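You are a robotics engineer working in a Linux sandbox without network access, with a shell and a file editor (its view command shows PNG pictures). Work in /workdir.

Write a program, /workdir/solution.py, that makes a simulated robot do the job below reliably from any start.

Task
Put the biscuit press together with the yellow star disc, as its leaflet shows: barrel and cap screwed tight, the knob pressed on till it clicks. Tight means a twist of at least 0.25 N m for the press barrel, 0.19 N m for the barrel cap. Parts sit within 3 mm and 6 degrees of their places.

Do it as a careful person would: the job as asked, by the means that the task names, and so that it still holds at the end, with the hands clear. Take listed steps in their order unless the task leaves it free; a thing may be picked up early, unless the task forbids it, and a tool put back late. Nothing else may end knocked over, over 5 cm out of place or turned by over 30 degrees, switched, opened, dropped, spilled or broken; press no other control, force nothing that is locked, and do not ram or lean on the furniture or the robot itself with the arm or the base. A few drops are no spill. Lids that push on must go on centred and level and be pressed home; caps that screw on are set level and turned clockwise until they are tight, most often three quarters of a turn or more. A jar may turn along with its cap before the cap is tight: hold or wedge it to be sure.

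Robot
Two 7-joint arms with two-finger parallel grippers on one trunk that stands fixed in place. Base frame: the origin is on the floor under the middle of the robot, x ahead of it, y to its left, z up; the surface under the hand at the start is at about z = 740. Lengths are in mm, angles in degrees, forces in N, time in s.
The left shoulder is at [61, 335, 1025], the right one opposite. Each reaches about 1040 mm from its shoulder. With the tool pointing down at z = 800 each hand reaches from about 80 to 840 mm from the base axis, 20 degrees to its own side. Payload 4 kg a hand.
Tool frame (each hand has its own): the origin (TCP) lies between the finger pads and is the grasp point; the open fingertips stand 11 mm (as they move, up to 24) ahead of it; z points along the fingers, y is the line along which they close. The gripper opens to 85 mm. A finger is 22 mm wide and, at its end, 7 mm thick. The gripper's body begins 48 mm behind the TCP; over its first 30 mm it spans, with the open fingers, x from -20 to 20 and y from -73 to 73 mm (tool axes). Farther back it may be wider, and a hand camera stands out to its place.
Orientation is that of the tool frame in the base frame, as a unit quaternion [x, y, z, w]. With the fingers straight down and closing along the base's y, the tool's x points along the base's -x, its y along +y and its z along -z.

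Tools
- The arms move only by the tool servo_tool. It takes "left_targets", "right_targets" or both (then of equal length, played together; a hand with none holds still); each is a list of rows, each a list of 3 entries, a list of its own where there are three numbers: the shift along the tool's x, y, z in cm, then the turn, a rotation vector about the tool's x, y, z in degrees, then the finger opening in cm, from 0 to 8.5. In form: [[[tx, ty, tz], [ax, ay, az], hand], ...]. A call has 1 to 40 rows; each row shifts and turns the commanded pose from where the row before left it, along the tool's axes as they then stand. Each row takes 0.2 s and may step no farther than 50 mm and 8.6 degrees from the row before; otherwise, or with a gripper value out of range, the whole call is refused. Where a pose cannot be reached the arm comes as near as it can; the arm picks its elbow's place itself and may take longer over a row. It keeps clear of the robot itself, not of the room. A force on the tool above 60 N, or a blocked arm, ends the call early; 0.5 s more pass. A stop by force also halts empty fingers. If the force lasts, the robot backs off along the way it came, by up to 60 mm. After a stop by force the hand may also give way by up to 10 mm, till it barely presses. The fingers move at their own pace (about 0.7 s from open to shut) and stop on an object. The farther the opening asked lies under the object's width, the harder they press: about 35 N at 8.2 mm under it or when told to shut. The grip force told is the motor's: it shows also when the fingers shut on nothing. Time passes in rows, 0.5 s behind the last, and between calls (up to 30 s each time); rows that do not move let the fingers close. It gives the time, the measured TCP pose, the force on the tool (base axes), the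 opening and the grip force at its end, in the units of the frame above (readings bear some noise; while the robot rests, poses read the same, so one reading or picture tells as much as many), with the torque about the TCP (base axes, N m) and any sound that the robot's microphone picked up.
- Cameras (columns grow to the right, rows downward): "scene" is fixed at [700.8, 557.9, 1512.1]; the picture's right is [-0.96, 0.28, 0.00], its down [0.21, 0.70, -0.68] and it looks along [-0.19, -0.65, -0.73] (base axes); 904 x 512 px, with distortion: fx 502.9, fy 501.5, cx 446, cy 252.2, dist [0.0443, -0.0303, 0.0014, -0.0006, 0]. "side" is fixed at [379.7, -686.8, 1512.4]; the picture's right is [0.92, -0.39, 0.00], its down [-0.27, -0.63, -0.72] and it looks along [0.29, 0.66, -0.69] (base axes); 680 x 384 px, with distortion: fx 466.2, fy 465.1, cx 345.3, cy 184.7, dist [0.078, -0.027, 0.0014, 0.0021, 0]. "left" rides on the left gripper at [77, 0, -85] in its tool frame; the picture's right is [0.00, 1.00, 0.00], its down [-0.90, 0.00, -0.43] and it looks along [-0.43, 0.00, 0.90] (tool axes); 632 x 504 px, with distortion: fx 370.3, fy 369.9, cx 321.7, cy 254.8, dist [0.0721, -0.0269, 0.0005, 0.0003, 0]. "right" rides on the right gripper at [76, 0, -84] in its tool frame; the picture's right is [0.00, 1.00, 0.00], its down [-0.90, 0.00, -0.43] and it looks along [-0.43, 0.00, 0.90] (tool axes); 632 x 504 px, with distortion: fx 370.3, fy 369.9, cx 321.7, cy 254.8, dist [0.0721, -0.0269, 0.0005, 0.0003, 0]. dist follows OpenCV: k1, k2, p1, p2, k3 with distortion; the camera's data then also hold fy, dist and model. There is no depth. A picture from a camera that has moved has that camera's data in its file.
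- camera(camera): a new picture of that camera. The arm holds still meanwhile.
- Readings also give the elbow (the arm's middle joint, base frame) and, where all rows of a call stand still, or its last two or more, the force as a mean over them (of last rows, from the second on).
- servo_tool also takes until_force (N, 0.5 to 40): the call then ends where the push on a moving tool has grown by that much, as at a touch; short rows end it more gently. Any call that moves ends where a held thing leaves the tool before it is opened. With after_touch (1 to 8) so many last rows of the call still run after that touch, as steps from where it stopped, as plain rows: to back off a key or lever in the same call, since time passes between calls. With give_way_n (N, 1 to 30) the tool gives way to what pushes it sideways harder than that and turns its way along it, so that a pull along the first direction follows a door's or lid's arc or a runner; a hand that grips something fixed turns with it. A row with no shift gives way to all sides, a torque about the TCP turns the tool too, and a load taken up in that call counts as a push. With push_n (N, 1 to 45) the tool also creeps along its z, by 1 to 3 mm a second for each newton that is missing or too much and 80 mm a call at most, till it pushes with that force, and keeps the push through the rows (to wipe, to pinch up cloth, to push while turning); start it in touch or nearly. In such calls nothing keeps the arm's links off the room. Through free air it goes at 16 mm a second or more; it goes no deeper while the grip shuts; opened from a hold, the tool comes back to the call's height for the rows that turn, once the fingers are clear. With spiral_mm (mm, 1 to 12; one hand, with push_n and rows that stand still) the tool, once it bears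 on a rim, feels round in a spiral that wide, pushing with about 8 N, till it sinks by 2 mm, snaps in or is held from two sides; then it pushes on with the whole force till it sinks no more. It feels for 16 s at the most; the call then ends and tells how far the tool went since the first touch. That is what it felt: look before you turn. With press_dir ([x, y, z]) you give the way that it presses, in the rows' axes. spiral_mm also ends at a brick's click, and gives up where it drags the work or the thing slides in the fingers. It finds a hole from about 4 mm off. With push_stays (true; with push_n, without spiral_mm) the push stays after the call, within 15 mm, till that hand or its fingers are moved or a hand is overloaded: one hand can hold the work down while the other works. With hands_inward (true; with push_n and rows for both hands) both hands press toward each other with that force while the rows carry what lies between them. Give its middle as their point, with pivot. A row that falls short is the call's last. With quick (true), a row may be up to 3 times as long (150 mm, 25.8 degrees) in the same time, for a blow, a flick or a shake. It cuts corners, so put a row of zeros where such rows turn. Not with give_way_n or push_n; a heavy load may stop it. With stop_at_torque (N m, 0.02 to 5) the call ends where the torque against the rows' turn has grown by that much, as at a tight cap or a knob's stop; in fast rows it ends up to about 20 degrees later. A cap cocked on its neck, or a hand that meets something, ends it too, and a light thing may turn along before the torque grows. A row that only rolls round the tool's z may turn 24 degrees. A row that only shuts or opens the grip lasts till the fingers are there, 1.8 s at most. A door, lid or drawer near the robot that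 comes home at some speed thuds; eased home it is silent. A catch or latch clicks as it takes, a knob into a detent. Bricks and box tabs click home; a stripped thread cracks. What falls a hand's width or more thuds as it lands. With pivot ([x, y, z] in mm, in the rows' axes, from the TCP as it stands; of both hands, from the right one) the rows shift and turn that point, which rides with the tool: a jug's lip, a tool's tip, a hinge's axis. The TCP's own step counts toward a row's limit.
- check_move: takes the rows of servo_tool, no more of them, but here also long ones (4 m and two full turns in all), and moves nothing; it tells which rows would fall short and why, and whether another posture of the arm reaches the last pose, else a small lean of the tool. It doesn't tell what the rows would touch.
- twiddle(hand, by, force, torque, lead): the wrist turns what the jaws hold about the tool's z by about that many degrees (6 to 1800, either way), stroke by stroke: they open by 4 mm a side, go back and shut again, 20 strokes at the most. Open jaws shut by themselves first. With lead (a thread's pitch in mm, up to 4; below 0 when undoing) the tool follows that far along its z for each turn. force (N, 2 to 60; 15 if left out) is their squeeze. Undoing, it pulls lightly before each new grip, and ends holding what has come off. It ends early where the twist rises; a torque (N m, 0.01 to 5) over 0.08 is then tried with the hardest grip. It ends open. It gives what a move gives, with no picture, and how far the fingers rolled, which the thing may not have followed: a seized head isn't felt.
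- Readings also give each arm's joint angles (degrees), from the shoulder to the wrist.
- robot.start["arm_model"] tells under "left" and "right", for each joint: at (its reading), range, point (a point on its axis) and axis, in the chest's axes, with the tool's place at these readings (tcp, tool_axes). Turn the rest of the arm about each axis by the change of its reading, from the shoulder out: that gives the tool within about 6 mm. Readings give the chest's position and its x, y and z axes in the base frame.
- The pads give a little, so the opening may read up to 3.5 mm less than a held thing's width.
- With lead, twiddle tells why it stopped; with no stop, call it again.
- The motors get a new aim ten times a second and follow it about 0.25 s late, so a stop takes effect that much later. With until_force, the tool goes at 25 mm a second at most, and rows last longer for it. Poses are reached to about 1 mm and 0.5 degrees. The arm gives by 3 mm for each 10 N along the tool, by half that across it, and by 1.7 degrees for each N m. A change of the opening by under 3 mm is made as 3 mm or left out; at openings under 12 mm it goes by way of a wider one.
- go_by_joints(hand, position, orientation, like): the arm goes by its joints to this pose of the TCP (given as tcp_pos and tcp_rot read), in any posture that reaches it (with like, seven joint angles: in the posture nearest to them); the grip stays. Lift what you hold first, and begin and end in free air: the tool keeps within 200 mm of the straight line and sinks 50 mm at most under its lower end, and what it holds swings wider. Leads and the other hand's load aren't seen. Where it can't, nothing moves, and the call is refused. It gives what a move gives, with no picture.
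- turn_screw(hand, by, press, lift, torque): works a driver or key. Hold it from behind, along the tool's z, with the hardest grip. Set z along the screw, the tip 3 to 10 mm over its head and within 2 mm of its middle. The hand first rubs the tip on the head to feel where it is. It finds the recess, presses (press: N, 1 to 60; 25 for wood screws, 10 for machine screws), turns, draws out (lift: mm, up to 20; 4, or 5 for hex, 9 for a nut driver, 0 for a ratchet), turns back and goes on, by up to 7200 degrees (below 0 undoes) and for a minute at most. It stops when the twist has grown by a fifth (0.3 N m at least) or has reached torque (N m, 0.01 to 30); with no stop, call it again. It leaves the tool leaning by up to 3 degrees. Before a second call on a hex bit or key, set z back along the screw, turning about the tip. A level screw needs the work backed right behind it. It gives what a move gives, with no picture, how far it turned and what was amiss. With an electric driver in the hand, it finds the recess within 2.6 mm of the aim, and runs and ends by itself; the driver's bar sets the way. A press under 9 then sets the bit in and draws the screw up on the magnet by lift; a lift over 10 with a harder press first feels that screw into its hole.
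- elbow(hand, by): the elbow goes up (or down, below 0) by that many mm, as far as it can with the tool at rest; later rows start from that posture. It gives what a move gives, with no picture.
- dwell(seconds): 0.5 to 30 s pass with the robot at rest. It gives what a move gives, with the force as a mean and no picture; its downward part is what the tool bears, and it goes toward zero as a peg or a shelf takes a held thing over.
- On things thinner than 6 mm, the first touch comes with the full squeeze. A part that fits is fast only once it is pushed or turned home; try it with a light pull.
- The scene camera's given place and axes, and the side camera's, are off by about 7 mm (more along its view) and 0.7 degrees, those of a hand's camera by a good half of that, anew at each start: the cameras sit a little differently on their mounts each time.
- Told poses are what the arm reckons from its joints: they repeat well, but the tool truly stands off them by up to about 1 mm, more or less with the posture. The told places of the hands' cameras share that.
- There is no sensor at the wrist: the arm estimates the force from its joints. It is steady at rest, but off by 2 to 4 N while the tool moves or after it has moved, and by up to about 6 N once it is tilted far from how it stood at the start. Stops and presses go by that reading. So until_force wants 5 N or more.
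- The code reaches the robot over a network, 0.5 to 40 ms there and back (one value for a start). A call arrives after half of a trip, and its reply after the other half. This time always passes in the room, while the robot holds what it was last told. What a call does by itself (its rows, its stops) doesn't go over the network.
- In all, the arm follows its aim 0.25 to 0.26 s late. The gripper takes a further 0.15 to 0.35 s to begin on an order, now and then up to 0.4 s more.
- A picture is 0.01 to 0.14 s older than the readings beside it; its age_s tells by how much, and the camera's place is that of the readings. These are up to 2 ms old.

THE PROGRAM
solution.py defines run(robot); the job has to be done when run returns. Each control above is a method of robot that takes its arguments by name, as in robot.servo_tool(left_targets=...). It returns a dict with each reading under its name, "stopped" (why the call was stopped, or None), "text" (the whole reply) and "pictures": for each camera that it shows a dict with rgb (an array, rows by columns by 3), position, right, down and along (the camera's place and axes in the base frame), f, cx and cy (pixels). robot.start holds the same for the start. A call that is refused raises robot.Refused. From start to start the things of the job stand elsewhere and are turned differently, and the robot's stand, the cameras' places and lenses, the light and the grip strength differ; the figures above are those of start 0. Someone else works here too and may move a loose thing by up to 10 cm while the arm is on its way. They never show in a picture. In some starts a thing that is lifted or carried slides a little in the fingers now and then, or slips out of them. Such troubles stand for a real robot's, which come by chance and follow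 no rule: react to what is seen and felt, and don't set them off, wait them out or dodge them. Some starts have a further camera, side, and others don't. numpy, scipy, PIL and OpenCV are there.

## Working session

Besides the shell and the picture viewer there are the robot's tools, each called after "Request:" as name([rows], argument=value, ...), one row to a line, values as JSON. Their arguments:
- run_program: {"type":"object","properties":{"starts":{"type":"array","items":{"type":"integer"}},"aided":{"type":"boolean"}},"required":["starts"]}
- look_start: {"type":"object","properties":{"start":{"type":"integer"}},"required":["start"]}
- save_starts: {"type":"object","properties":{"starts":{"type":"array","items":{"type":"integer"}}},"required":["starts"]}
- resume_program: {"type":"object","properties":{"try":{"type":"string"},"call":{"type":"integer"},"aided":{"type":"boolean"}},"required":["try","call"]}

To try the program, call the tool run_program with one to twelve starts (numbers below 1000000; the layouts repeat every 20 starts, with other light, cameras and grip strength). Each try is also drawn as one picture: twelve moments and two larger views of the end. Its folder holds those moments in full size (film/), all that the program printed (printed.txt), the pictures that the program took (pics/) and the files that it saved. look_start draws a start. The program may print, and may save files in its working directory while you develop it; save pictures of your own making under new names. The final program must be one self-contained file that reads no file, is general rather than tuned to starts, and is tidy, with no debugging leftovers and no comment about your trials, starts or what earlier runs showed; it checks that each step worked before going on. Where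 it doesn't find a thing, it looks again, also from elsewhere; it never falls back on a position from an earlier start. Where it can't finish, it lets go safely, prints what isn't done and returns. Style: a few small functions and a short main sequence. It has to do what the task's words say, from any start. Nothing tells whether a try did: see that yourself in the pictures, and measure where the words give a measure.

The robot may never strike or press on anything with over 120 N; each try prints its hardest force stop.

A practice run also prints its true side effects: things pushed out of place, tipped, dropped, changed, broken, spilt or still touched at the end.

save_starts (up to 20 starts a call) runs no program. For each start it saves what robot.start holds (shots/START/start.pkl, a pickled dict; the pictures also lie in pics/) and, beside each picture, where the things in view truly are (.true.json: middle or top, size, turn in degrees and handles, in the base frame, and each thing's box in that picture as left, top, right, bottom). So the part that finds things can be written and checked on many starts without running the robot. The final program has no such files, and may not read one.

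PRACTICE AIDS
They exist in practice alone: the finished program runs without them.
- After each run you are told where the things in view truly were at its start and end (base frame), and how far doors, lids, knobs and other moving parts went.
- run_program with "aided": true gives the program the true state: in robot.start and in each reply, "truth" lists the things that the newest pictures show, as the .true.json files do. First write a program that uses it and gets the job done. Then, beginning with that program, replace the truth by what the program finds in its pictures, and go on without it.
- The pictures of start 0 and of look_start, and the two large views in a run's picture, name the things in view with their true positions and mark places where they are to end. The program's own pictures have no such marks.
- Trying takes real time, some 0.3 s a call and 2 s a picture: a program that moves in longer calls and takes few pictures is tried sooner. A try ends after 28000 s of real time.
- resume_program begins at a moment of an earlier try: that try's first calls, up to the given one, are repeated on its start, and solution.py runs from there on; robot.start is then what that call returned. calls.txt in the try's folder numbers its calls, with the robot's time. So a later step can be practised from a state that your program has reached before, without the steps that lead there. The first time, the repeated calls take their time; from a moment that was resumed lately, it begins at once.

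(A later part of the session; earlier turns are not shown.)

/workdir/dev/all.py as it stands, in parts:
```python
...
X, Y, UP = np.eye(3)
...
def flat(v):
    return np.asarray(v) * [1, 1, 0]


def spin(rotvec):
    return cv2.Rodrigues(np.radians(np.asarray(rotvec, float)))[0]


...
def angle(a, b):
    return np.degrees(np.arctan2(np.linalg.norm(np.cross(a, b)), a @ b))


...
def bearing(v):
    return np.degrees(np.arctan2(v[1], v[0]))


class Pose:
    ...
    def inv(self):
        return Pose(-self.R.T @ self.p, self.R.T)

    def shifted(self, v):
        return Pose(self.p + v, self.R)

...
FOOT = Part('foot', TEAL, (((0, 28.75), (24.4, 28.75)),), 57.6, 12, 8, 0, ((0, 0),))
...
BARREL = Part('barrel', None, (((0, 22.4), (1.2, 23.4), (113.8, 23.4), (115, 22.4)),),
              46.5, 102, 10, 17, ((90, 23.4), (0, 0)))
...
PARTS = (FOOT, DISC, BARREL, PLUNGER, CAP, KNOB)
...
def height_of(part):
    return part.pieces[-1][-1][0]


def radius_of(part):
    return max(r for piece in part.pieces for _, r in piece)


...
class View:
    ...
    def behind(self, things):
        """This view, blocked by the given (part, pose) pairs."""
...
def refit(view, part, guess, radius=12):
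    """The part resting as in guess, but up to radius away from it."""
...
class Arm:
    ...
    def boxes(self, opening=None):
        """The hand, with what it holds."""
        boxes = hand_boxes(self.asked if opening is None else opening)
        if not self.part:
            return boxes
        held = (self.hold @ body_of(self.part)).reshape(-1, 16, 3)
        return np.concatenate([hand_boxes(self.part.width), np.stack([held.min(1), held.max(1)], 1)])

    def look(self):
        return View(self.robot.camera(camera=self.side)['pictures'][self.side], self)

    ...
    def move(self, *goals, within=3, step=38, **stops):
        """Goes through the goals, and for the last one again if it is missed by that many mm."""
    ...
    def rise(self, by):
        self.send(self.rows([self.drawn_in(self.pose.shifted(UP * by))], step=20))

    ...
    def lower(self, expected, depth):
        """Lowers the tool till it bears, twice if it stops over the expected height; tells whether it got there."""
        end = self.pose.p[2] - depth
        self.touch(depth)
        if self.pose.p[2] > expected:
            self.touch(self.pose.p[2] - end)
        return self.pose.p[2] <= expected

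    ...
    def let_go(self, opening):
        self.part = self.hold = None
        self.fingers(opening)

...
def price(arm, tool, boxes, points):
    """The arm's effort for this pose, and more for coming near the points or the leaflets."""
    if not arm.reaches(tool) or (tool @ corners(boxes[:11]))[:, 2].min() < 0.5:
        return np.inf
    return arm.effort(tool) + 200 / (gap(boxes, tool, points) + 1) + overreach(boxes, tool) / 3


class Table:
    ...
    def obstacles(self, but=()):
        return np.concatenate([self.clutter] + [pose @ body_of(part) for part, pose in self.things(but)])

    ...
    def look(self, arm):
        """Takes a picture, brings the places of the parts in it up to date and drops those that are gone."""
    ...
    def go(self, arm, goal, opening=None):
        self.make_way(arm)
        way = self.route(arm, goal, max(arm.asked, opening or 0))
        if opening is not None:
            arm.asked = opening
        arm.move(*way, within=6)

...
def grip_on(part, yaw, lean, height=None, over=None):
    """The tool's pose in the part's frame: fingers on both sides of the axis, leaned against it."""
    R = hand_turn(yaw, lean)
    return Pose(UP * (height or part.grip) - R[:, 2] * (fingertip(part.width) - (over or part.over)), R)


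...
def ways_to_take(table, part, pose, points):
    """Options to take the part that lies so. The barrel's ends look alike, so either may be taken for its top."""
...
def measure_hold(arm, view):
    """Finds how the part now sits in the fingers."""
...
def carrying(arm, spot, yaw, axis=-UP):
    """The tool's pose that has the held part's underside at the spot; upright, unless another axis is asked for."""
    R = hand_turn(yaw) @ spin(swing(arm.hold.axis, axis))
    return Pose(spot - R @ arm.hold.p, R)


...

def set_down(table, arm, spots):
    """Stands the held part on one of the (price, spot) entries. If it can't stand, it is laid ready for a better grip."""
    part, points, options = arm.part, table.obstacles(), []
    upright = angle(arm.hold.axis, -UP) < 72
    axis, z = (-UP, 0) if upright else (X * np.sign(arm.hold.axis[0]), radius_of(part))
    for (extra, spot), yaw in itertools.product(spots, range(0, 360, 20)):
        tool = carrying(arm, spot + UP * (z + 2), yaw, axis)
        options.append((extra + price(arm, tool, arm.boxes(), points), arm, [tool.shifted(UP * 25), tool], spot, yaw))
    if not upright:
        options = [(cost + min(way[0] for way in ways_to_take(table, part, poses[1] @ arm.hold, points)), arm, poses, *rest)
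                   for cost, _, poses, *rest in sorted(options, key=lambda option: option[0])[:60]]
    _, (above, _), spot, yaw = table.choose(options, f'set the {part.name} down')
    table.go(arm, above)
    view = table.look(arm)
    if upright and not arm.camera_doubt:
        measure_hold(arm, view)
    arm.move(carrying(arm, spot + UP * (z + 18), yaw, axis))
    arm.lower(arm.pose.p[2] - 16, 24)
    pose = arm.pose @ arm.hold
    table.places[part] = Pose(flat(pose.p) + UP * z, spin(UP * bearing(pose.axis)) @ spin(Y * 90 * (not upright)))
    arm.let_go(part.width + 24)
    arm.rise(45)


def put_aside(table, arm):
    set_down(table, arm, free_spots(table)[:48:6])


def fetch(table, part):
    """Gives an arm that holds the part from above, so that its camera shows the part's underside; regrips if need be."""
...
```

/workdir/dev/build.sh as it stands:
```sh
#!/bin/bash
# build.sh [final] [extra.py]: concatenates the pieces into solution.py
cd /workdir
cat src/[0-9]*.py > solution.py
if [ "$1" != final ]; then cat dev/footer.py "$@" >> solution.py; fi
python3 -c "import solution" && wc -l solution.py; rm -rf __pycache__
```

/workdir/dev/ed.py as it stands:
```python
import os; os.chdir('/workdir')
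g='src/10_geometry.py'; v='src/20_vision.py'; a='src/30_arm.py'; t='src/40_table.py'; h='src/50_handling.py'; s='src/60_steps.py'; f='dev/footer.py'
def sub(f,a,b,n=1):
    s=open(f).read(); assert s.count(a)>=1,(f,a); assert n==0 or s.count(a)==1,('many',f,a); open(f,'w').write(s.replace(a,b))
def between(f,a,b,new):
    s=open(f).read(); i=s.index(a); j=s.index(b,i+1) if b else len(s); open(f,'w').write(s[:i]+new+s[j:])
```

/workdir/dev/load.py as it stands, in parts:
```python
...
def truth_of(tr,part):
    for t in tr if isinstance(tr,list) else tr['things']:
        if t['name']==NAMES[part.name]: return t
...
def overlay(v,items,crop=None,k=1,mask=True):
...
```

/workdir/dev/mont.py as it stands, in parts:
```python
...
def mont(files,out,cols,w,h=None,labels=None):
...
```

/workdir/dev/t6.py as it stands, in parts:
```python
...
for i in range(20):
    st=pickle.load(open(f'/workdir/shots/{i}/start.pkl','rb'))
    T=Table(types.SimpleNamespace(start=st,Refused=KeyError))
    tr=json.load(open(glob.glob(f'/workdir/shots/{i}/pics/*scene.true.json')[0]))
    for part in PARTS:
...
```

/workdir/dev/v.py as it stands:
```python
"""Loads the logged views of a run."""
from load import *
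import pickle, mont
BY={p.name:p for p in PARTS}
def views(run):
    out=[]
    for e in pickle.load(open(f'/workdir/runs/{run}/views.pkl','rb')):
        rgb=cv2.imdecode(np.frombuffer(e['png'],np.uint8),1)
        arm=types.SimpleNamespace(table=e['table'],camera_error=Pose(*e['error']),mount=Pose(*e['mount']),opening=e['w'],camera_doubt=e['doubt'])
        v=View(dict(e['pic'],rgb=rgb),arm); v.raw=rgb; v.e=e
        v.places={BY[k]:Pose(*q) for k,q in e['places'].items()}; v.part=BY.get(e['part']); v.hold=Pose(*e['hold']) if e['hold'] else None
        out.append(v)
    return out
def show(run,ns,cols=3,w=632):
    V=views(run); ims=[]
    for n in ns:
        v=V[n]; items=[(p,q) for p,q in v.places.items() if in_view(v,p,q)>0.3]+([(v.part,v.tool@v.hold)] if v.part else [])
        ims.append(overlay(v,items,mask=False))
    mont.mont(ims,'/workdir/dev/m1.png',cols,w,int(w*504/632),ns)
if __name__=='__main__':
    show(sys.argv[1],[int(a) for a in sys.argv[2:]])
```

```bash
cd /workdir && export OMP_NUM_THREADS=1 OPENBLAS_NUM_THREADS=1; grep -h "= measure_hold barrel" runs/021*/log.txt | sed 's/  */ /g' | cut -c1-260; PYTHONPATH=dev python3 - <<'E'
from ed import *
between(h,"def set_down(","def put_aside(",'''def set_down(table, arm, spots):
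    """Stands the held part on one of the (price, spot) entries. If it can't stand, it is laid ready for a better grip."""
    part, points, options = arm.part, table.obstacles(), []
    upright = angle(arm.hold.axis, -UP) < 72
    axis, z = (-UP, 0) if upright else (X * np.sign(arm.hold.axis[0]), radius_of(part))

    def resting(tool):
        pose = tool @ arm.hold
        return Pose(flat(pose.p) + UP * z, spin(UP * bearing(pose.axis)) @ spin(Y * 90 * (not upright)))

    for (extra, spot), yaw in itertools.product(spots, range(0, 360, 20)):
        tool = carrying(arm, spot + UP * (z + 2), yaw, axis)
        cost = extra + price(arm, tool, arm.boxes(), points)
        if cost < 150 and not upright:
            cost += min(way[0] for way in ways_to_take(table, part, resting(tool), points)) - 150
        options.append((cost, arm, [tool.shifted(UP * 25), tool], spot, yaw))
    _, (above, _), spot, yaw = table.choose(options, f'set the {part.name} down')
    table.go(arm, above)
    view = table.look(arm)
    if upright and not arm.camera_doubt:
        measure_hold(arm, view)
    arm.move(carrying(arm, spot + UP * (z + 18), yaw, axis))
    arm.lower(arm.pose.p[2] - 16, 24)
    table.places[part] = resting(arm.pose)
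    arm.let_go(part.width + 24)
    arm.rise(45)


''')
sub(h,"""        if cost < 150 and not upright:
            cost += min(way[0] for way in ways_to_take(table, part, resting(tool), points)) - 150
""","""        if cost < np.inf and not upright:
            cost += min(way[0] for way in ways_to_take(table, part, resting(tool), points))
""")
E
dev/build.sh; cat > dev/t7.py <<'E'
from load import *
import pickle,json,time
for i in (3,12,4,16,8):
    st=pickle.load(open(f'/workdir/shots/{i}/start.pkl','rb'))
    T=Table(types.SimpleNamespace(start=st,Refused=KeyError))
    tr=json.load(open(glob.glob(f'/workdir/shots/{i}/pics/*scene.true.json')[0]))
    for part in PARTS:
        t=truth_of(tr,part); R=spin(UP*t['yaw'])@spin(Y*t['tilt']); T.places[part]=Pose(np.array(t['centre'])-UP*740-R[:,2]*height_of(part)/2,R)
    T.places[FOOT]=Pose([400,20,0]); T.places.pop(BARREL); T.ends_known=True
    arm=T.arms[1]; arm.part=BARREL; arm.hold=grip_on(BARREL,0,145,13,10).inv()
    def choose(options,what):
        for o in sorted(options,key=lambda o:o[0])[:2]: print(i,round(o[0]),o[2][1].p,o[2][1].axis,o[3],o[4],'%.1f s'%(time.time()-t0))
        raise Trouble
    T.choose=choose; t0=time.time()
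    try: put_aside(T,arm)
    except Trouble: pass
E
cd dev; python3 t7.py
```

```text
 177.1 c108 = measure_hold barrel moved [0.5 0.7 0.3] (underside [0.3 1.3 0.5]) turned [-0.2 -0.2 0.3] scores 0.80 0.65 0.61 0.71 0.59 0.42 0.66 0.37 0.50 0.57 0.16 0.19 0.09 0.20 err [-0.8 0.1 0.5] true [312.0, 51.0, 849.0] tilt 179 yaw 120.0
 182.0 c124 = measure_hold barrel moved [ 1.2 1. -0.2] (underside [0.6 1.7 0.2]) turned [-0.3 -0.4 0.2] scores 0.79 0.55 0.46 0.41 0.79 0.56 0.41 0.36 0.29 0.58 0.17 0.39 0.16 0.14 err [ 0.5 1.5 -0.3] true [405.0, -32.0, 847.0] tilt 0 yaw -105.0
 195.3 c119 = measure_hold barrel moved [-0.2 0.1 0.9] (underside [-0.5 -1. 1.3]) turned [ 0.4 -0.3 -0.5] scores 0.69 0.51 0.68 0.56 0.47 0.50 0.31 0.44 0.48 0.49 0.20 0.45 0.10 0.17 err [ 1.9 -1.2 -0.3] true [309.0, 29.0, 846.0] tilt 180 yaw 129.0
 189.2 c119 = measure_hold barrel moved [-0.4 1. 0.4] (underside [-0.2 1.6 0.3]) turned [-0.3 0.1 0.2] scores 0.86 err [1.1 0.9 0.4] true [404.0, -27.0, 847.0] tilt 0 yaw -114.0
1348 solution.py
3 87 [540.61 103.47  32.03] [ 0.14  0.81 -0.57] [540. 100.   0.] 260 1.8 s
3 87 [560.61  83.47  32.03] [ 0.14  0.81 -0.57] [560.  80.   0.] 260 1.8 s
12 90 [ 416.69 -178.79   32.03] [-0.77  0.28 -0.57] [ 420. -180.    0.] 340 2.4 s
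12 90 [ 421.76 -183.06   32.03] [ 0.41 -0.71 -0.57] [ 420. -180.    0.] 120 2.4 s
4 83 [561.76  23.06  32.03] [ 0.41  0.71 -0.57] [560.  20.   0.] 240 2.3 s
4 86 [541.76  23.06  32.03] [ 0.41  0.71 -0.57] [540.  20.   0.] 240 2.3 s
16 87 [500.61 -96.53  32.03] [ 0.14  0.81 -0.57] [ 500. -100.    0.] 260 2.3 s
16 88 [519.39 -16.53  32.03] [-0.14  0.81 -0.57] [520. -20.   0.] 280 2.3 s
8 85 [540.61 103.47  32.03] [ 0.14  0.81 -0.57] [540. 100.   0.] 260 2.0 s
8 85 [519.39 123.47  32.03] [-0.14  0.81 -0.57] [520. 120.   0.] 280 2.0 s
```

```bash
cd /workdir/dev && export OMP_NUM_THREADS=1 OPENBLAS_NUM_THREADS=1; grep -B2 "= measure_hold barrel" ../runs/021*/log.txt | grep view; python3 - <<'E'
from v import *
ims=[]
for run in ('021_start103','021_start104','021_start112','021_start116'):
    V=views(run)
    v=[v for v in V if v.part is BARREL and angle(v.hold.axis,-UP)<56][0]
    arm=types.SimpleNamespace(part=BARREL,hold=v.hold,pinch=v.hold@(UP*102))
    measure_hold(arm,v)
    f=refit(v.behind([(BARREL,v.tool@arm.hold)]),FOOT,v.places[FOOT],8)
    ims.append(overlay(v,[(BARREL,v.tool@arm.hold),(FOOT,f.pose)],k=2,mask=False))
mont.mont(ims,'/workdir/dev/m1.png',2,948,756,[0,1,2,3])
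E
```

```text
../runs/021_start103/log.txt- 177.1 c108      view 24 right
../runs/021_start104/log.txt- 182.0 c124      view 28 left
../runs/021_start112/log.txt- 195.3 c119      view 26 right
../runs/021_start116/log.txt- 189.2 c119      view 26 left
```

View /workdir/dev/m1.png

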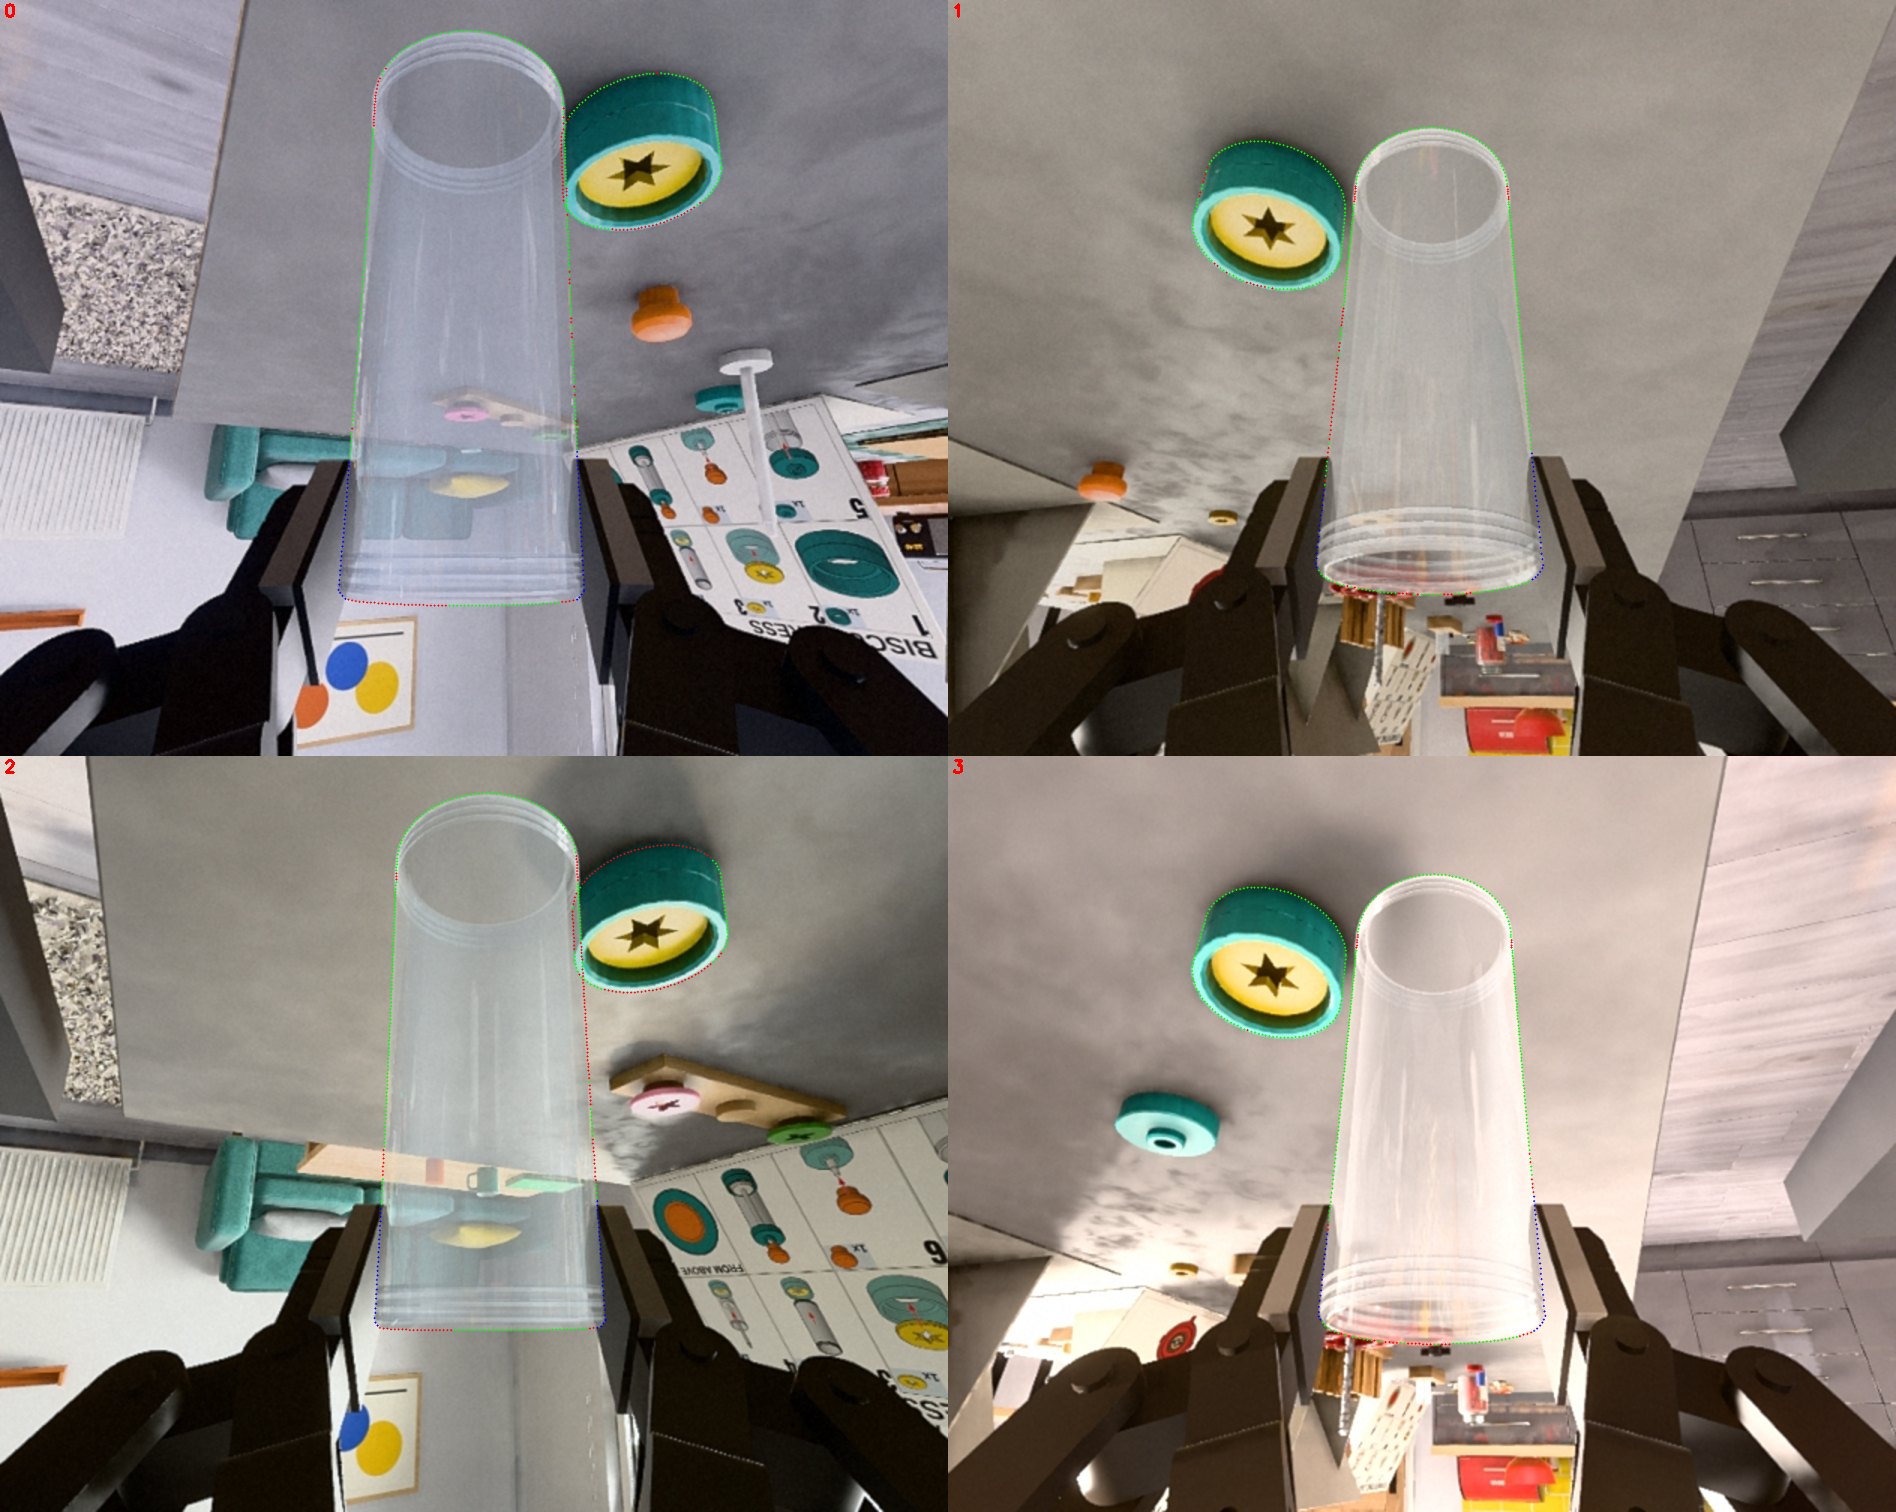

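Request:
run_program(starts=[103,112,106,107,108,109], aided=true)

```text
start 103: the program ran to its end; ended at 735 s after 435 calls; force stops 0; side effects: none; picture: runs/022_start103/film.png
truly, at the start (base frame, mm): biscuit press foot middle [668.0, -209.0, 752.0], turned 10.0 degrees; yellow star disc middle [599.0, -376.0, 761.0], turned 71.0 degrees; press plunger middle [671.0, -125.0, 813.0], turned 48.0 degrees; press barrel middle [637.0, 103.0, 763.0], turned -17.0 degrees; barrel cap middle [756.0, -211.0, 750.0], turned 110.0 degrees; plunger knob middle [519.0, -75.0, 754.0], turned 37.0 degrees; pink flower disc middle [526.0, -350.0, 761.0], turned 71.0 degrees; disc rest middle [599.0, -376.0, 749.0], turned 161.0 degrees; green clover disc middle [673.0, -402.0, 761.0], turned 71.0 degrees; pressing block middle [580.0, 285.0, 752.0], turned 90.0 degrees; pressing block middle [670.0, 285.0, 752.0], turned 90.0 degrees
truly, at the end (base frame, mm): biscuit press foot middle [406.0, 20.0, 752.0], turned 64.0 degrees; yellow star disc middle [405.0, 21.0, 754.0], turned 168.0 degrees; press plunger middle [406.0, 20.0, 830.0], turned 73.0 degrees; press barrel middle [406.0, 20.0, 814.0], turned -131.0 degrees; barrel cap middle [406.0, 20.0, 872.0], turned 16.0 degrees; plunger knob middle [406.0, 20.0, 909.0], turned 52.0 degrees; pink flower disc middle [526.0, -350.0, 761.0], turned 71.0 degrees; strainer plate middle [590.0, 390.0, 748.0], turned 90.0 degrees; disc rest middle [599.0, -376.0, 749.0], turned 161.0 degrees; pressing block middle [580.0, 285.0, 752.0], turned 90.0 degrees; green clover disc middle [673.0, -402.0, 761.0], turned 71.0 degrees
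truly, parts that move: brown carton front top flap turns from 90 (shut) to 0 (open) degrees: 0 at the start, 0 to 0 on the way, 0 at the end; brown carton left top flap turns from 90 (shut) to 0 (open) degrees: 0 at the start, 0 to 0 on the way, 0 at the end
Trouble: the barrel does not meet the thread, so its other end goes down.
The press is put together.
t=735 calls=435 views=52 cpu=35

start 112: the program ran to its end; ended at 695 s after 397 calls; force stops 0; side effects: none; picture: runs/022_start112/film.png
truly, at the start (base frame, mm): biscuit press foot middle [506.0, -210.0, 752.0], turned -87.0 degrees; yellow star disc middle [625.0, -125.0, 761.0], turned 90.0 degrees; press plunger middle [579.0, 195.0, 813.0], turned -123.0 degrees; press barrel middle [700.0, 246.0, 763.0], turned 168.0 degrees; barrel cap middle [702.0, 72.0, 750.0], turned 155.0 degrees; plunger knob middle [558.0, 94.0, 754.0], turned -96.0 degrees; pink flower disc middle [547.0, -125.0, 761.0], turned 90.0 degrees; disc rest middle [625.0, -125.0, 749.0], turned -180.0 degrees; green clover disc middle [703.0, -125.0, 761.0], turned 90.0 degrees; pressing block middle [530.0, 485.0, 752.0], turned 90.0 degrees; pressing block middle [620.0, 485.0, 752.0], turned 90.0 degrees; biscuit press leaflet middle [873.0, -193.0, 873.0], turned -86.0 degrees; carton leaflet middle [886.0, 280.0, 873.0], turned 90.0 degrees; thrust collar middle [705.0, 485.0, 744.0], turned 90.0 degrees
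truly, at the end (base frame, mm): biscuit press foot middle [402.0, 2.0, 752.0], turned -29.0 degrees; yellow star disc middle [403.0, 2.0, 754.0], turned 150.0 degrees; press plunger middle [402.0, 3.0, 830.0], turned -151.0 degrees; press barrel middle [402.0, 2.0, 814.0], turned -129.0 degrees; barrel cap middle [402.0, 2.0, 872.0], turned 117.0 degrees; plunger knob middle [402.0, 3.0, 909.0], turned -94.0 degrees; pressing block middle [530.0, 485.0, 752.0], turned 90.0 degrees; strainer plate middle [540.0, 590.0, 748.0], turned 90.0 degrees; pressing block middle [620.0, 485.0, 752.0], turned 90.0 degrees; pink flower disc middle [547.0, -125.0, 761.0], turned 90.0 degrees
truly, parts that move: brown carton back top flap turns from 90 (shut) to 0 (open) degrees: 0 at the start, 0 to 0 on the way, 0 at the end; brown carton front top flap turns from 90 (shut) to 0 (open) degrees: 0 at the start, 0 to 0 on the way, 0 at the end; brown carton left top flap turns from 90 (shut) to 0 (open) degrees: 0 at the start, 0 to 0 on the way, 0 at the end
Trouble: the foot does not lie as it did.
Trouble: the barrel does not meet the thread, so its other end goes down.
The press is put together.
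t=695 calls=397 views=55 cpu=57

start 106: the program ran to its end; ended at 768 s after 503 calls; force stops 0; side effects: none; picture: runs/022_start106/film.png
truly, at the start (base frame, mm): biscuit press foot middle [609.0, 11.0, 752.0], turned 109.0 degrees; yellow star disc middle [620.0, -213.0, 761.0], turned 122.0 degrees; press plunger middle [497.0, -16.0, 813.0], turned 99.0 degrees; press barrel middle [746.0, -57.0, 763.0], turned -68.0 degrees; barrel cap middle [523.0, 157.0, 750.0], turned 176.0 degrees; plunger knob middle [630.0, -62.0, 754.0], turned -98.0 degrees; pink flower disc middle [554.0, -254.0, 761.0], turned 122.0 degrees; disc rest middle [620.0, -213.0, 749.0], turned -148.0 degrees; green clover disc middle [686.0, -172.0, 761.0], turned 122.0 degrees; pressing block middle [530.0, 335.0, 752.0], turned 90.0 degrees; pressing block middle [620.0, 335.0, 752.0], turned 90.0 degrees; strainer plate middle [540.0, 440.0, 748.0], turned 90.0 degrees; thrust collar middle [705.0, 335.0, 744.0], turned 90.0 degrees; pressing plate middle [660.0, 440.0, 753.0], turned 90.0 degrees; biscuit press leaflet middle [894.0, -310.0, 873.0], turned -90.0 degrees
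truly, at the end (base frame, mm): biscuit press foot middle [399.0, 22.0, 752.0], turned 105.0 degrees; yellow star disc middle [399.0, 22.0, 754.0], turned 149.0 degrees; press plunger middle [399.0, 22.0, 830.0], turned 89.0 degrees; press barrel middle [399.0, 22.0, 814.0], turned 22.0 degrees; barrel cap middle [399.0, 22.0, 872.0], turned 90.0 degrees; plunger knob middle [399.0, 22.0, 909.0], turned -112.0 degrees; pressing block middle [530.0, 335.0, 752.0], turned 90.0 degrees; strainer plate middle [540.0, 440.0, 748.0], turned 90.0 degrees; pink flower disc middle [554.0, -254.0, 761.0], turned 122.0 degrees; pressing block middle [620.0, 335.0, 752.0], turned 90.0 degrees; pressing plate middle [660.0, 440.0, 753.0], turned 90.0 degrees; disc rest middle [620.0, -213.0, 749.0], turned -148.0 degrees
truly, parts that move: brown carton back top flap turns from 90 (shut) to 0 (open) degrees: 0 at the start, 0 to 0 on the way, 0 at the end; brown carton front top flap turns from 90 (shut) to 0 (open) degrees: 0 at the start, 0 to 0 on the way, 0 at the end; brown carton left top flap turns from 90 (shut) to 0 (open) degrees: 0 at the start, 0 to 0 on the way, 0 at the end
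Trouble: the cap is no longer where it was.
Trouble: there is no way to feel the press.
Trouble: the barrel does not meet the thread, so its other end goes down.
Trouble: the left arm was stopped: stopped in row 12 (left hand): the arm was blocked (upper arm on something outside); the commanded pose is now the measured one.
Trouble: the foot is not seen where it was.
The press is put together.
t=768 calls=503 views=68 cpu=55

start 107: the program ran to its end; ended at 658 s after 372 calls; force stops 0; side effects: none; picture: runs/022_start107/film.png
truly, at the start (base frame, mm): biscuit press foot middle [646.0, 32.0, 752.0], turned -57.0 degrees; yellow star disc middle [575.0, -251.0, 761.0], turned 55.0 degrees; press plunger middle [736.0, -235.0, 813.0], turned 30.0 degrees; press barrel middle [529.0, -51.0, 763.0], turned -63.0 degrees; barrel cap middle [667.0, -97.0, 750.0], turned 63.0 degrees; plunger knob middle [748.0, 10.0, 754.0], turned -46.0 degrees; pink flower disc middle [512.0, -206.0, 761.0], turned 55.0 degrees; disc rest middle [575.0, -251.0, 749.0], turned 145.0 degrees; green clover disc middle [639.0, -296.0, 761.0], turned 55.0 degrees; pressing block middle [580.0, 335.0, 752.0], turned 90.0 degrees; pressing block middle [670.0, 335.0, 752.0], turned 90.0 degrees
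truly, at the end (base frame, mm): biscuit press foot middle [397.0, 80.0, 752.0], turned -16.0 degrees; yellow star disc middle [397.0, 80.0, 754.0], turned 163.0 degrees; press plunger middle [397.0, 80.0, 830.0], turned 62.0 degrees; press barrel middle [397.0, 80.0, 814.0], turned 12.0 degrees; barrel cap middle [397.0, 80.0, 872.0], turned 84.0 degrees; plunger knob middle [397.0, 80.0, 909.0], turned 44.0 degrees; pressing block middle [580.0, 335.0, 752.0], turned 90.0 degrees; pink flower disc middle [512.0, -206.0, 761.0], turned 55.0 degrees; strainer plate middle [590.0, 440.0, 748.0], turned 90.0 degrees; disc rest middle [575.0, -251.0, 749.0], turned 145.0 degrees; green clover disc middle [639.0, -296.0, 761.0], turned 55.0 degrees; pressing block middle [670.0, 335.0, 752.0], turned 90.0 degrees
truly, parts that move: brown carton back top flap turns from 90 (shut) to 0 (open) degrees: 0 at the start, 0 to 0 on the way, 0 at the end
Trouble: the barrel does not meet the thread, so its other end goes down.
The press is put together.
t=658 calls=372 views=51 cpu=34

start 108: the program ran to its end; ended at 329 s after 209 calls; force stops 0; side effects: none; picture: runs/022_start108/film.png
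truly, at the start (base frame, mm): biscuit press foot middle [583.0, 69.0, 752.0], turned 6.0 degrees; yellow star disc middle [715.0, -208.0, 761.0], turned 107.0 degrees; press plunger middle [645.0, -14.0, 813.0], turned 159.0 degrees; press barrel middle [734.0, 23.0, 763.0], turned -91.0 degrees; barrel cap middle [512.0, -65.0, 750.0], turned 158.0 degrees; plunger knob middle [723.0, -79.0, 754.0], turned -128.0 degrees; pressing block middle [580.0, 435.0, 752.0], turned 90.0 degrees; pink flower disc middle [641.0, -232.0, 761.0], turned 107.0 degrees; pressing block middle [670.0, 435.0, 752.0], turned 90.0 degrees; disc rest middle [715.0, -208.0, 749.0], turned -163.0 degrees; strainer plate middle [590.0, 540.0, 748.0], turned 90.0 degrees; thrust collar middle [755.0, 435.0, 744.0], turned 90.0 degrees
truly, at the end (base frame, mm): biscuit press foot middle [400.0, 39.0, 752.0], turned 4.0 degrees; yellow star disc middle [725.0, -167.0, 749.0], turned 89.0 degrees; press plunger middle [645.0, -14.0, 813.0], turned 159.0 degrees; press barrel middle [734.0, 23.0, 763.0], turned -91.0 degrees; barrel cap middle [512.0, -65.0, 750.0], turned 158.0 degrees; plunger knob middle [723.0, -79.0, 754.0], turned -128.0 degrees; pressing block middle [580.0, 435.0, 752.0], turned 90.0 degrees; strainer plate middle [590.0, 540.0, 748.0], turned 90.0 degrees; pressing block middle [670.0, 435.0, 752.0], turned 90.0 degrees; pink flower disc middle [641.0, -232.0, 761.0], turned 107.0 degrees
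Trouble: the yellow disc slipped out of the fingers.
Trouble: the yellow disc is no longer where it was.
Trouble: the yellow disc is not seen where it was.
Trouble: the yellow disc is not seen where it was.
Trouble: the yellow disc is not seen where it was.
Trouble: the yellow disc is not seen where it was.
Trouble: the yellow disc is not seen where it was.
Trouble: the yellow disc is not seen where it was.
Trouble: the yellow disc is not seen where it was.
Trouble: the yellow disc is not seen where it was.
Not done: yellow disc, barrel, plunger, cap, knob.
t=329 calls=209 views=54 cpu=62

start 109: the program ran to its end; ended at 665 s after 376 calls; force stops 0; side effects: none; picture: runs/022_start109/film.png
truly, at the start (base frame, mm): biscuit press foot middle [739.0, 148.0, 752.0], turned 110.0 degrees; yellow star disc middle [596.0, -280.0, 761.0], turned 77.0 degrees; press plunger middle [772.0, -140.0, 813.0], turned -14.0 degrees; press barrel middle [679.0, -17.0, 763.0], turned 60.0 degrees; barrel cap middle [539.0, 118.0, 750.0], turned -151.0 degrees; plunger knob middle [531.0, 32.0, 754.0], turned 149.0 degrees; pink flower disc middle [520.0, -262.0, 761.0], turned 77.0 degrees; pressing block middle [580.0, 335.0, 752.0], turned 90.0 degrees; disc rest middle [596.0, -280.0, 749.0], turned 167.0 degrees; green clover disc middle [672.0, -298.0, 761.0], turned 77.0 degrees; strainer plate middle [590.0, 440.0, 748.0], turned 90.0 degrees; pressing block middle [670.0, 335.0, 752.0], turned 90.0 degrees; pressing plate middle [710.0, 440.0, 753.0], turned 90.0 degrees; thrust collar middle [755.0, 335.0, 744.0], turned 90.0 degrees
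truly, at the end (base frame, mm): biscuit press foot middle [403.0, 1.0, 752.0], turned 153.0 degrees; yellow star disc middle [403.0, 2.0, 754.0], turned 146.0 degrees; press plunger middle [402.0, 0.0, 830.0], turned 91.0 degrees; press barrel middle [403.0, 1.0, 814.0], turned 15.0 degrees; barrel cap middle [403.0, 1.0, 872.0], turned -173.0 degrees; plunger knob middle [402.0, 0.0, 909.0], turned 177.0 degrees; pink flower disc middle [520.0, -262.0, 761.0], turned 77.0 degrees; pressing block middle [580.0, 335.0, 752.0], turned 90.0 degrees; strainer plate middle [590.0, 440.0, 748.0], turned 90.0 degrees; disc rest middle [596.0, -280.0, 749.0], turned 167.0 degrees; pressing block middle [670.0, 335.0, 752.0], turned 90.0 degrees; green clover disc middle [672.0, -298.0, 761.0], turned 77.0 degrees
truly, parts that move: brown carton front top flap turns from 90 (shut) to 0 (open) degrees: 0 at the start, 0 to 0 on the way, 0 at the end; brown carton left top flap turns from 90 (shut) to 0 (open) degrees: 0 at the start, 0 to 0 on the way, 0 at the end
Trouble: the knob is no longer where it was.
Trouble: the barrel does not meet the thread, so its other end goes down.
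The press is put together.
t=664 calls=376 views=56 cpu=48
```

```bash
cd /workdir; grep -n "TROUBLE" runs/022_start106/log.txt | cut -c1-120; grep -B22 "TROUBLE in choose\|no way to feel" runs/022_start106/log.txt | sed 's/  */ /g' | cut -c1-230 | head -30; echo ....; grep -B14 -A12 "TROUBLE.*blocked" runs/022_start106/log.txt | sed 's/  */ /g' | cut -c1-260
```

```text
49:  90.7 c42    TROUBLE in see the cap is no longer where it was
199: 216.3 c158      TROUBLE in feel_top there is no way to feel the press
231: 235.6 c184    TROUBLE in fit_part the barrel does not meet the thread, so its other end goes down
324: 329.7 c259      TROUBLE in screw the left arm was stopped: stopped in row 12 (left hand): the arm was blocked (uppe
450: 519.6 c358      TROUBLE in see the foot is not seen where it was
 212.3 c138 . L servo 8 {'until_force': 6} [410.9 23.9 127. ] yaw -165 lean 35.8 w 47.2 F [1.2, 1.9, 0.0] J [175 -72 105 74 33 90 -77] 
 213.2 c139 . L servo 2 [410.9 23.9 127.1] yaw -165 lean 35.8 w 47.2 F [1.1, 1.6, -0.2] J [175 -72 105 74 33 90 -77] 
 214.3 c140 . L servo 1 [410.9 23.9 127.1] yaw -165 lean 35.8 w 61.1 F [1.0, 1.6, 0.7] J [175 -72 105 74 33 90 -77] 
 215.0 c141 . L servo 1 [410.9 23.8 127.1] yaw -165 lean 35.8 w 61.1 F [1.3, 1.6, 0.2] J [175 -72 105 74 33 90 -77] 
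 216.3 c142 . L servo 4 [411.3 24.1 167.4] yaw -165 lean 35.8 w 61.1 F [0.2, 0.7, -3.6] J [176 -69 103 72 31 93 -78] 
 216.3 c142 > feel_top barrel
 216.3 c143 check l left hand would fall short: row 3, 4, 5, 6 (row 3: joint 1 at its end (1 is at the shoulder); short by 7.0 mm and 26.0 degrees; another posture of the arm reaches the last pose)
 216.3 c144 check l left hand would fall short: row 3, 4, 5, 6 (row 3: joint 1 at its end (1 is at the shoulder); short by 7.0 mm and 22.0 degrees; another posture of the arm reaches the last pose)
 216.3 c145 check l left hand would fall short: row 3, 4, 5, 6 (row 3: joint 1 at its end (1 is at the shoulder); short by 7.0 mm and 16.0 degrees; another posture of the arm reaches the last pose)
 216.3 c146 check l left hand would fall short: row 3, 4, 5, 6, 7 (row 3: joint 1 at its end (1 is at the shoulder); short by 5.0 mm and 22.0 degrees; another posture of the arm reaches the last pose)
 216.3 c147 check l left hand would fall short: row 3, 4, 5 (row 3: joint 1 at its end (1 is at the shoulder); short by 10.0 mm and 20.0 degrees; another posture of the arm reaches the last pose)
 216.3 c148 check l left hand would fall short: row 3, 4, 5 (row 3: joint 1 at its end (1 is at the shoulder); short by 6.0 mm and 9.0 degrees; another posture of the arm reaches the last pose)
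 216.3 c149 check l left hand would fall short: row 3, 4, 5, 6, 7 (row 3: joint 1 at its end (1 is at the shoulder); short by 6.0 mm and 26.0 degrees; another posture of the arm reaches the last pose)
 216.3 c150 check l left hand would fall short: row 4, 5 (row 4: joint 1 at its end (1 is at the shoulder); short by 4.0 mm and 6.0 degrees; another posture of the arm reaches the last pose)
 216.3 c151 check l left hand would fall short: row 3, 4, 5, 6, 7, 8 (row 3: joint 1 at its end (1 is at the shoulder); short by 5.0 mm and 24.0 degrees; another posture of the arm reaches the last pose)
 216.3 c152 check l left hand would fall short: row 4, 5 (row 4: joint 1 at its end (1 is at the shoulder); short by 3.0 mm and 4.0 degrees; another posture of the arm reaches the last pose)
 216.3 c153 check l left hand would fall short: row 3, 4, 5, 6, 7, 8 (row 3: joint 1 at its end (1 is at the shoulder); short by 5.0 mm and 27.0 degrees; another posture of the arm reaches the last pose)
 216.3 c154 check l left hand would fall short: row 4 (row 4: joint 1 at its end (1 is at the shoulder); short by 2.0 mm and 3.0 degrees; another posture of the arm reaches the last pose)
 216.3 c155 check l left hand would fall short: row 3, 4, 5, 6, 7, 8, 9 (row 3: joint 1 at its end (1 is at the shoulder); short by 4.0 mm and 24.0 degrees; another posture of the arm reaches the last pose)
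 216.3 c156 check l left hand would fall short: row 5 (row 5: joint 1 at its end (1 is at the shoulder); short by 2.0 mm and 3.0 degrees; another posture of the arm reaches the last pose)
 216.3 c157 check l left hand would fall short: row 3, 4, 5, 6, 7, 8, 9, 10 (row 3: joint 1 at its end (1 is at the shoulder); short by 3.0 mm and 23.0 degrees; another posture of the arm reaches the last pose)
 216.3 c158 check l left hand would fall short: row 3, 4, 5, 6, 7, 8, 9, 10 (row 3: joint 1 at its end (1 is at the shoulder); short by 4.0 mm and 25.0 degrees; another posture of the arm reaches the last pose)
 216.3 c158 TROUBLE in feel_top there is no way to feel the press
....
 311.1 c249 view 39 right
 311.1 c249 = see foot [400.5 22.6 0. ] score 0.81 share 1.00 err [-1.5 0.6 0.2] true [402.0, 22.0, 752.0] tilt 0 yaw 109.0
 312.3 c250 . R servo 2 [400.1 22.2 181.3] yaw -45 lean 0.2 w 36.3 F [-1.2, -0.1, 0.0] J [48 31 4 89 -3 60 92] 
 313.0 c251 . R servo 1 [400.5 22.2 181.2] yaw -45 lean 0.3 w 36.3 F [-1.3, -0.2, -0.1] J [48 31 4 89 -3 60 92] 
 313.7 c252 . R servo 1 [400.5 22.2 181.2] yaw -45 lean 0.3 w 36.3 F [-1.5, -0.3, -0.1] J [48 31 4 89 -3 60 92] 
 317.8 c253 . R servo 23 {'until_force': 6} [400.3 22.8 159.7] yaw -45 lean 0.2 w 36.3 F [-1.6, 0.4, 2.6] J [49 32 5 91 -4 57 92] stopped in row 18 (right hand): force lies on the row's line, as far along as the tool got
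 319.1 c254 . R servo 4 [400.2 22.7 200.1] yaw -45 lean 0.3 w 36.3 F [0.3, 1.1, 0.0] J [49 30 5 87 -3 63 92] 
 319.1 c254 = feel_top 5.4
 319.1 c254 > screw barrel
 322.4 c255 . R servo 13 [ 330.2 -411. 269.3] yaw -120 lean 0.1 w 36.3 F [-2.1, -0.8, 0.3] J [ 16 -2 32 115 1 66 76] 
 325.5 c257 . R servo 13 [398.6 23.7 207.8] yaw -55 lean 0.4 w 76.6 F [0.0, -0.7, 1.0] J [50 29 6 86 -3 65 82] 
 325.5 c258 view 40 right
 325.5 c258 = see foot [400.5 22.3 0. ] score 0.76 share 1.00 err [-1.5 0.3 0.2] true [402.0, 22.0, 752.0] tilt 0 yaw 109.0
 329.7 c259 . L servo 12 [421. 106.4 51.1] yaw 80 lean 64.0 w 75.2 F [3.2, 1.5, 0.5] J [ 127 -120 82 114 69 62 50] the left upper arm leant on something, up to 67 N | hardest press of base, trunk or arm so far: 66 N | stops so far: 1 | stopped in row 12 (left 
 329.7 c259 TROUBLE in screw the left arm was stopped: stopped in row 12 (left hand): the arm was blocked (upper arm on something outside); the commanded pose is now the measured one
 329.7 c259 > withdraw 
 330.8 c260 . R servo 1 [398.5 23.3 208.2] yaw -55 lean 0.3 w 85.1 F [-0.2, -0.3, 0.9] J [50 29 6 86 -3 65 82] hardest press of base, trunk or arm so far: 66 N | stops so far: 1
 331.5 c261 . R servo 1 [398.5 23.3 208.2] yaw -55 lean 0.3 w 85.1 F [0.0, -0.1, 0.9] J [50 29 6 86 -3 65 82] hardest press of base, trunk or arm so far: 66 N | stops so far: 1
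 333.0 c262 . R servo 5 [398.5 23.2 273.6] yaw -55 lean 0.3 w 85.1 F [-0.7, 0.1, -0.2] J [50 26 5 79 -2 76 81] hardest press of base, trunk or arm so far: 66 N | stops so far: 1
 334.1 c263 . L servo 1 [421.1 106.3 51. ] yaw 80 lean 64.0 w 85.1 F [3.2, 1.5, 0.7] J [ 127 -120 82 114 69 63 50] hardest press of base, trunk or arm so far: 66 N | stops so far: 1
 334.8 c264 . L servo 1 [421.1 106.3 51. ] yaw 80 lean 64.0 w 85.1 F [3.3, 1.5, 0.5] J [ 127 -120 82 114 69 63 50] hardest press of base, trunk or arm so far: 66 N | stops so far: 1
 336.4 c265 . L servo 5 [430.1 164.4 79.5] yaw 80 lean 64.0 w 85.1 F [0.8, 1.0, -0.9] J [ 120 -110 86 111 55 61 61] hardest press of base, trunk or arm so far: 66 N | stops so far: 1
 336.4 c265 > fit_part barrel
 336.4 c265 > place_foot 
 336.4 c265 > feel_top barrel
 339.3 c266 . L servo 12 [329.5 409.4 269.5] yaw 120 lean 0.1 w 85.1 F [1.1, 0.7, -3.8] J [ 95 -44 65 116 39 87 19] hardest press of base, trunk or arm so far: 66 N | stops so far: 1
 340.6 c268 . R servo 4 [400.3 22.9 194.7] yaw -45 lean 0.3 w 60.4 F [0.1, 0.0, 0.7] J [47 30 2 87 -1 63 90] hardest press of base, trunk or arm so far: 66 N | stops so far: 1
```

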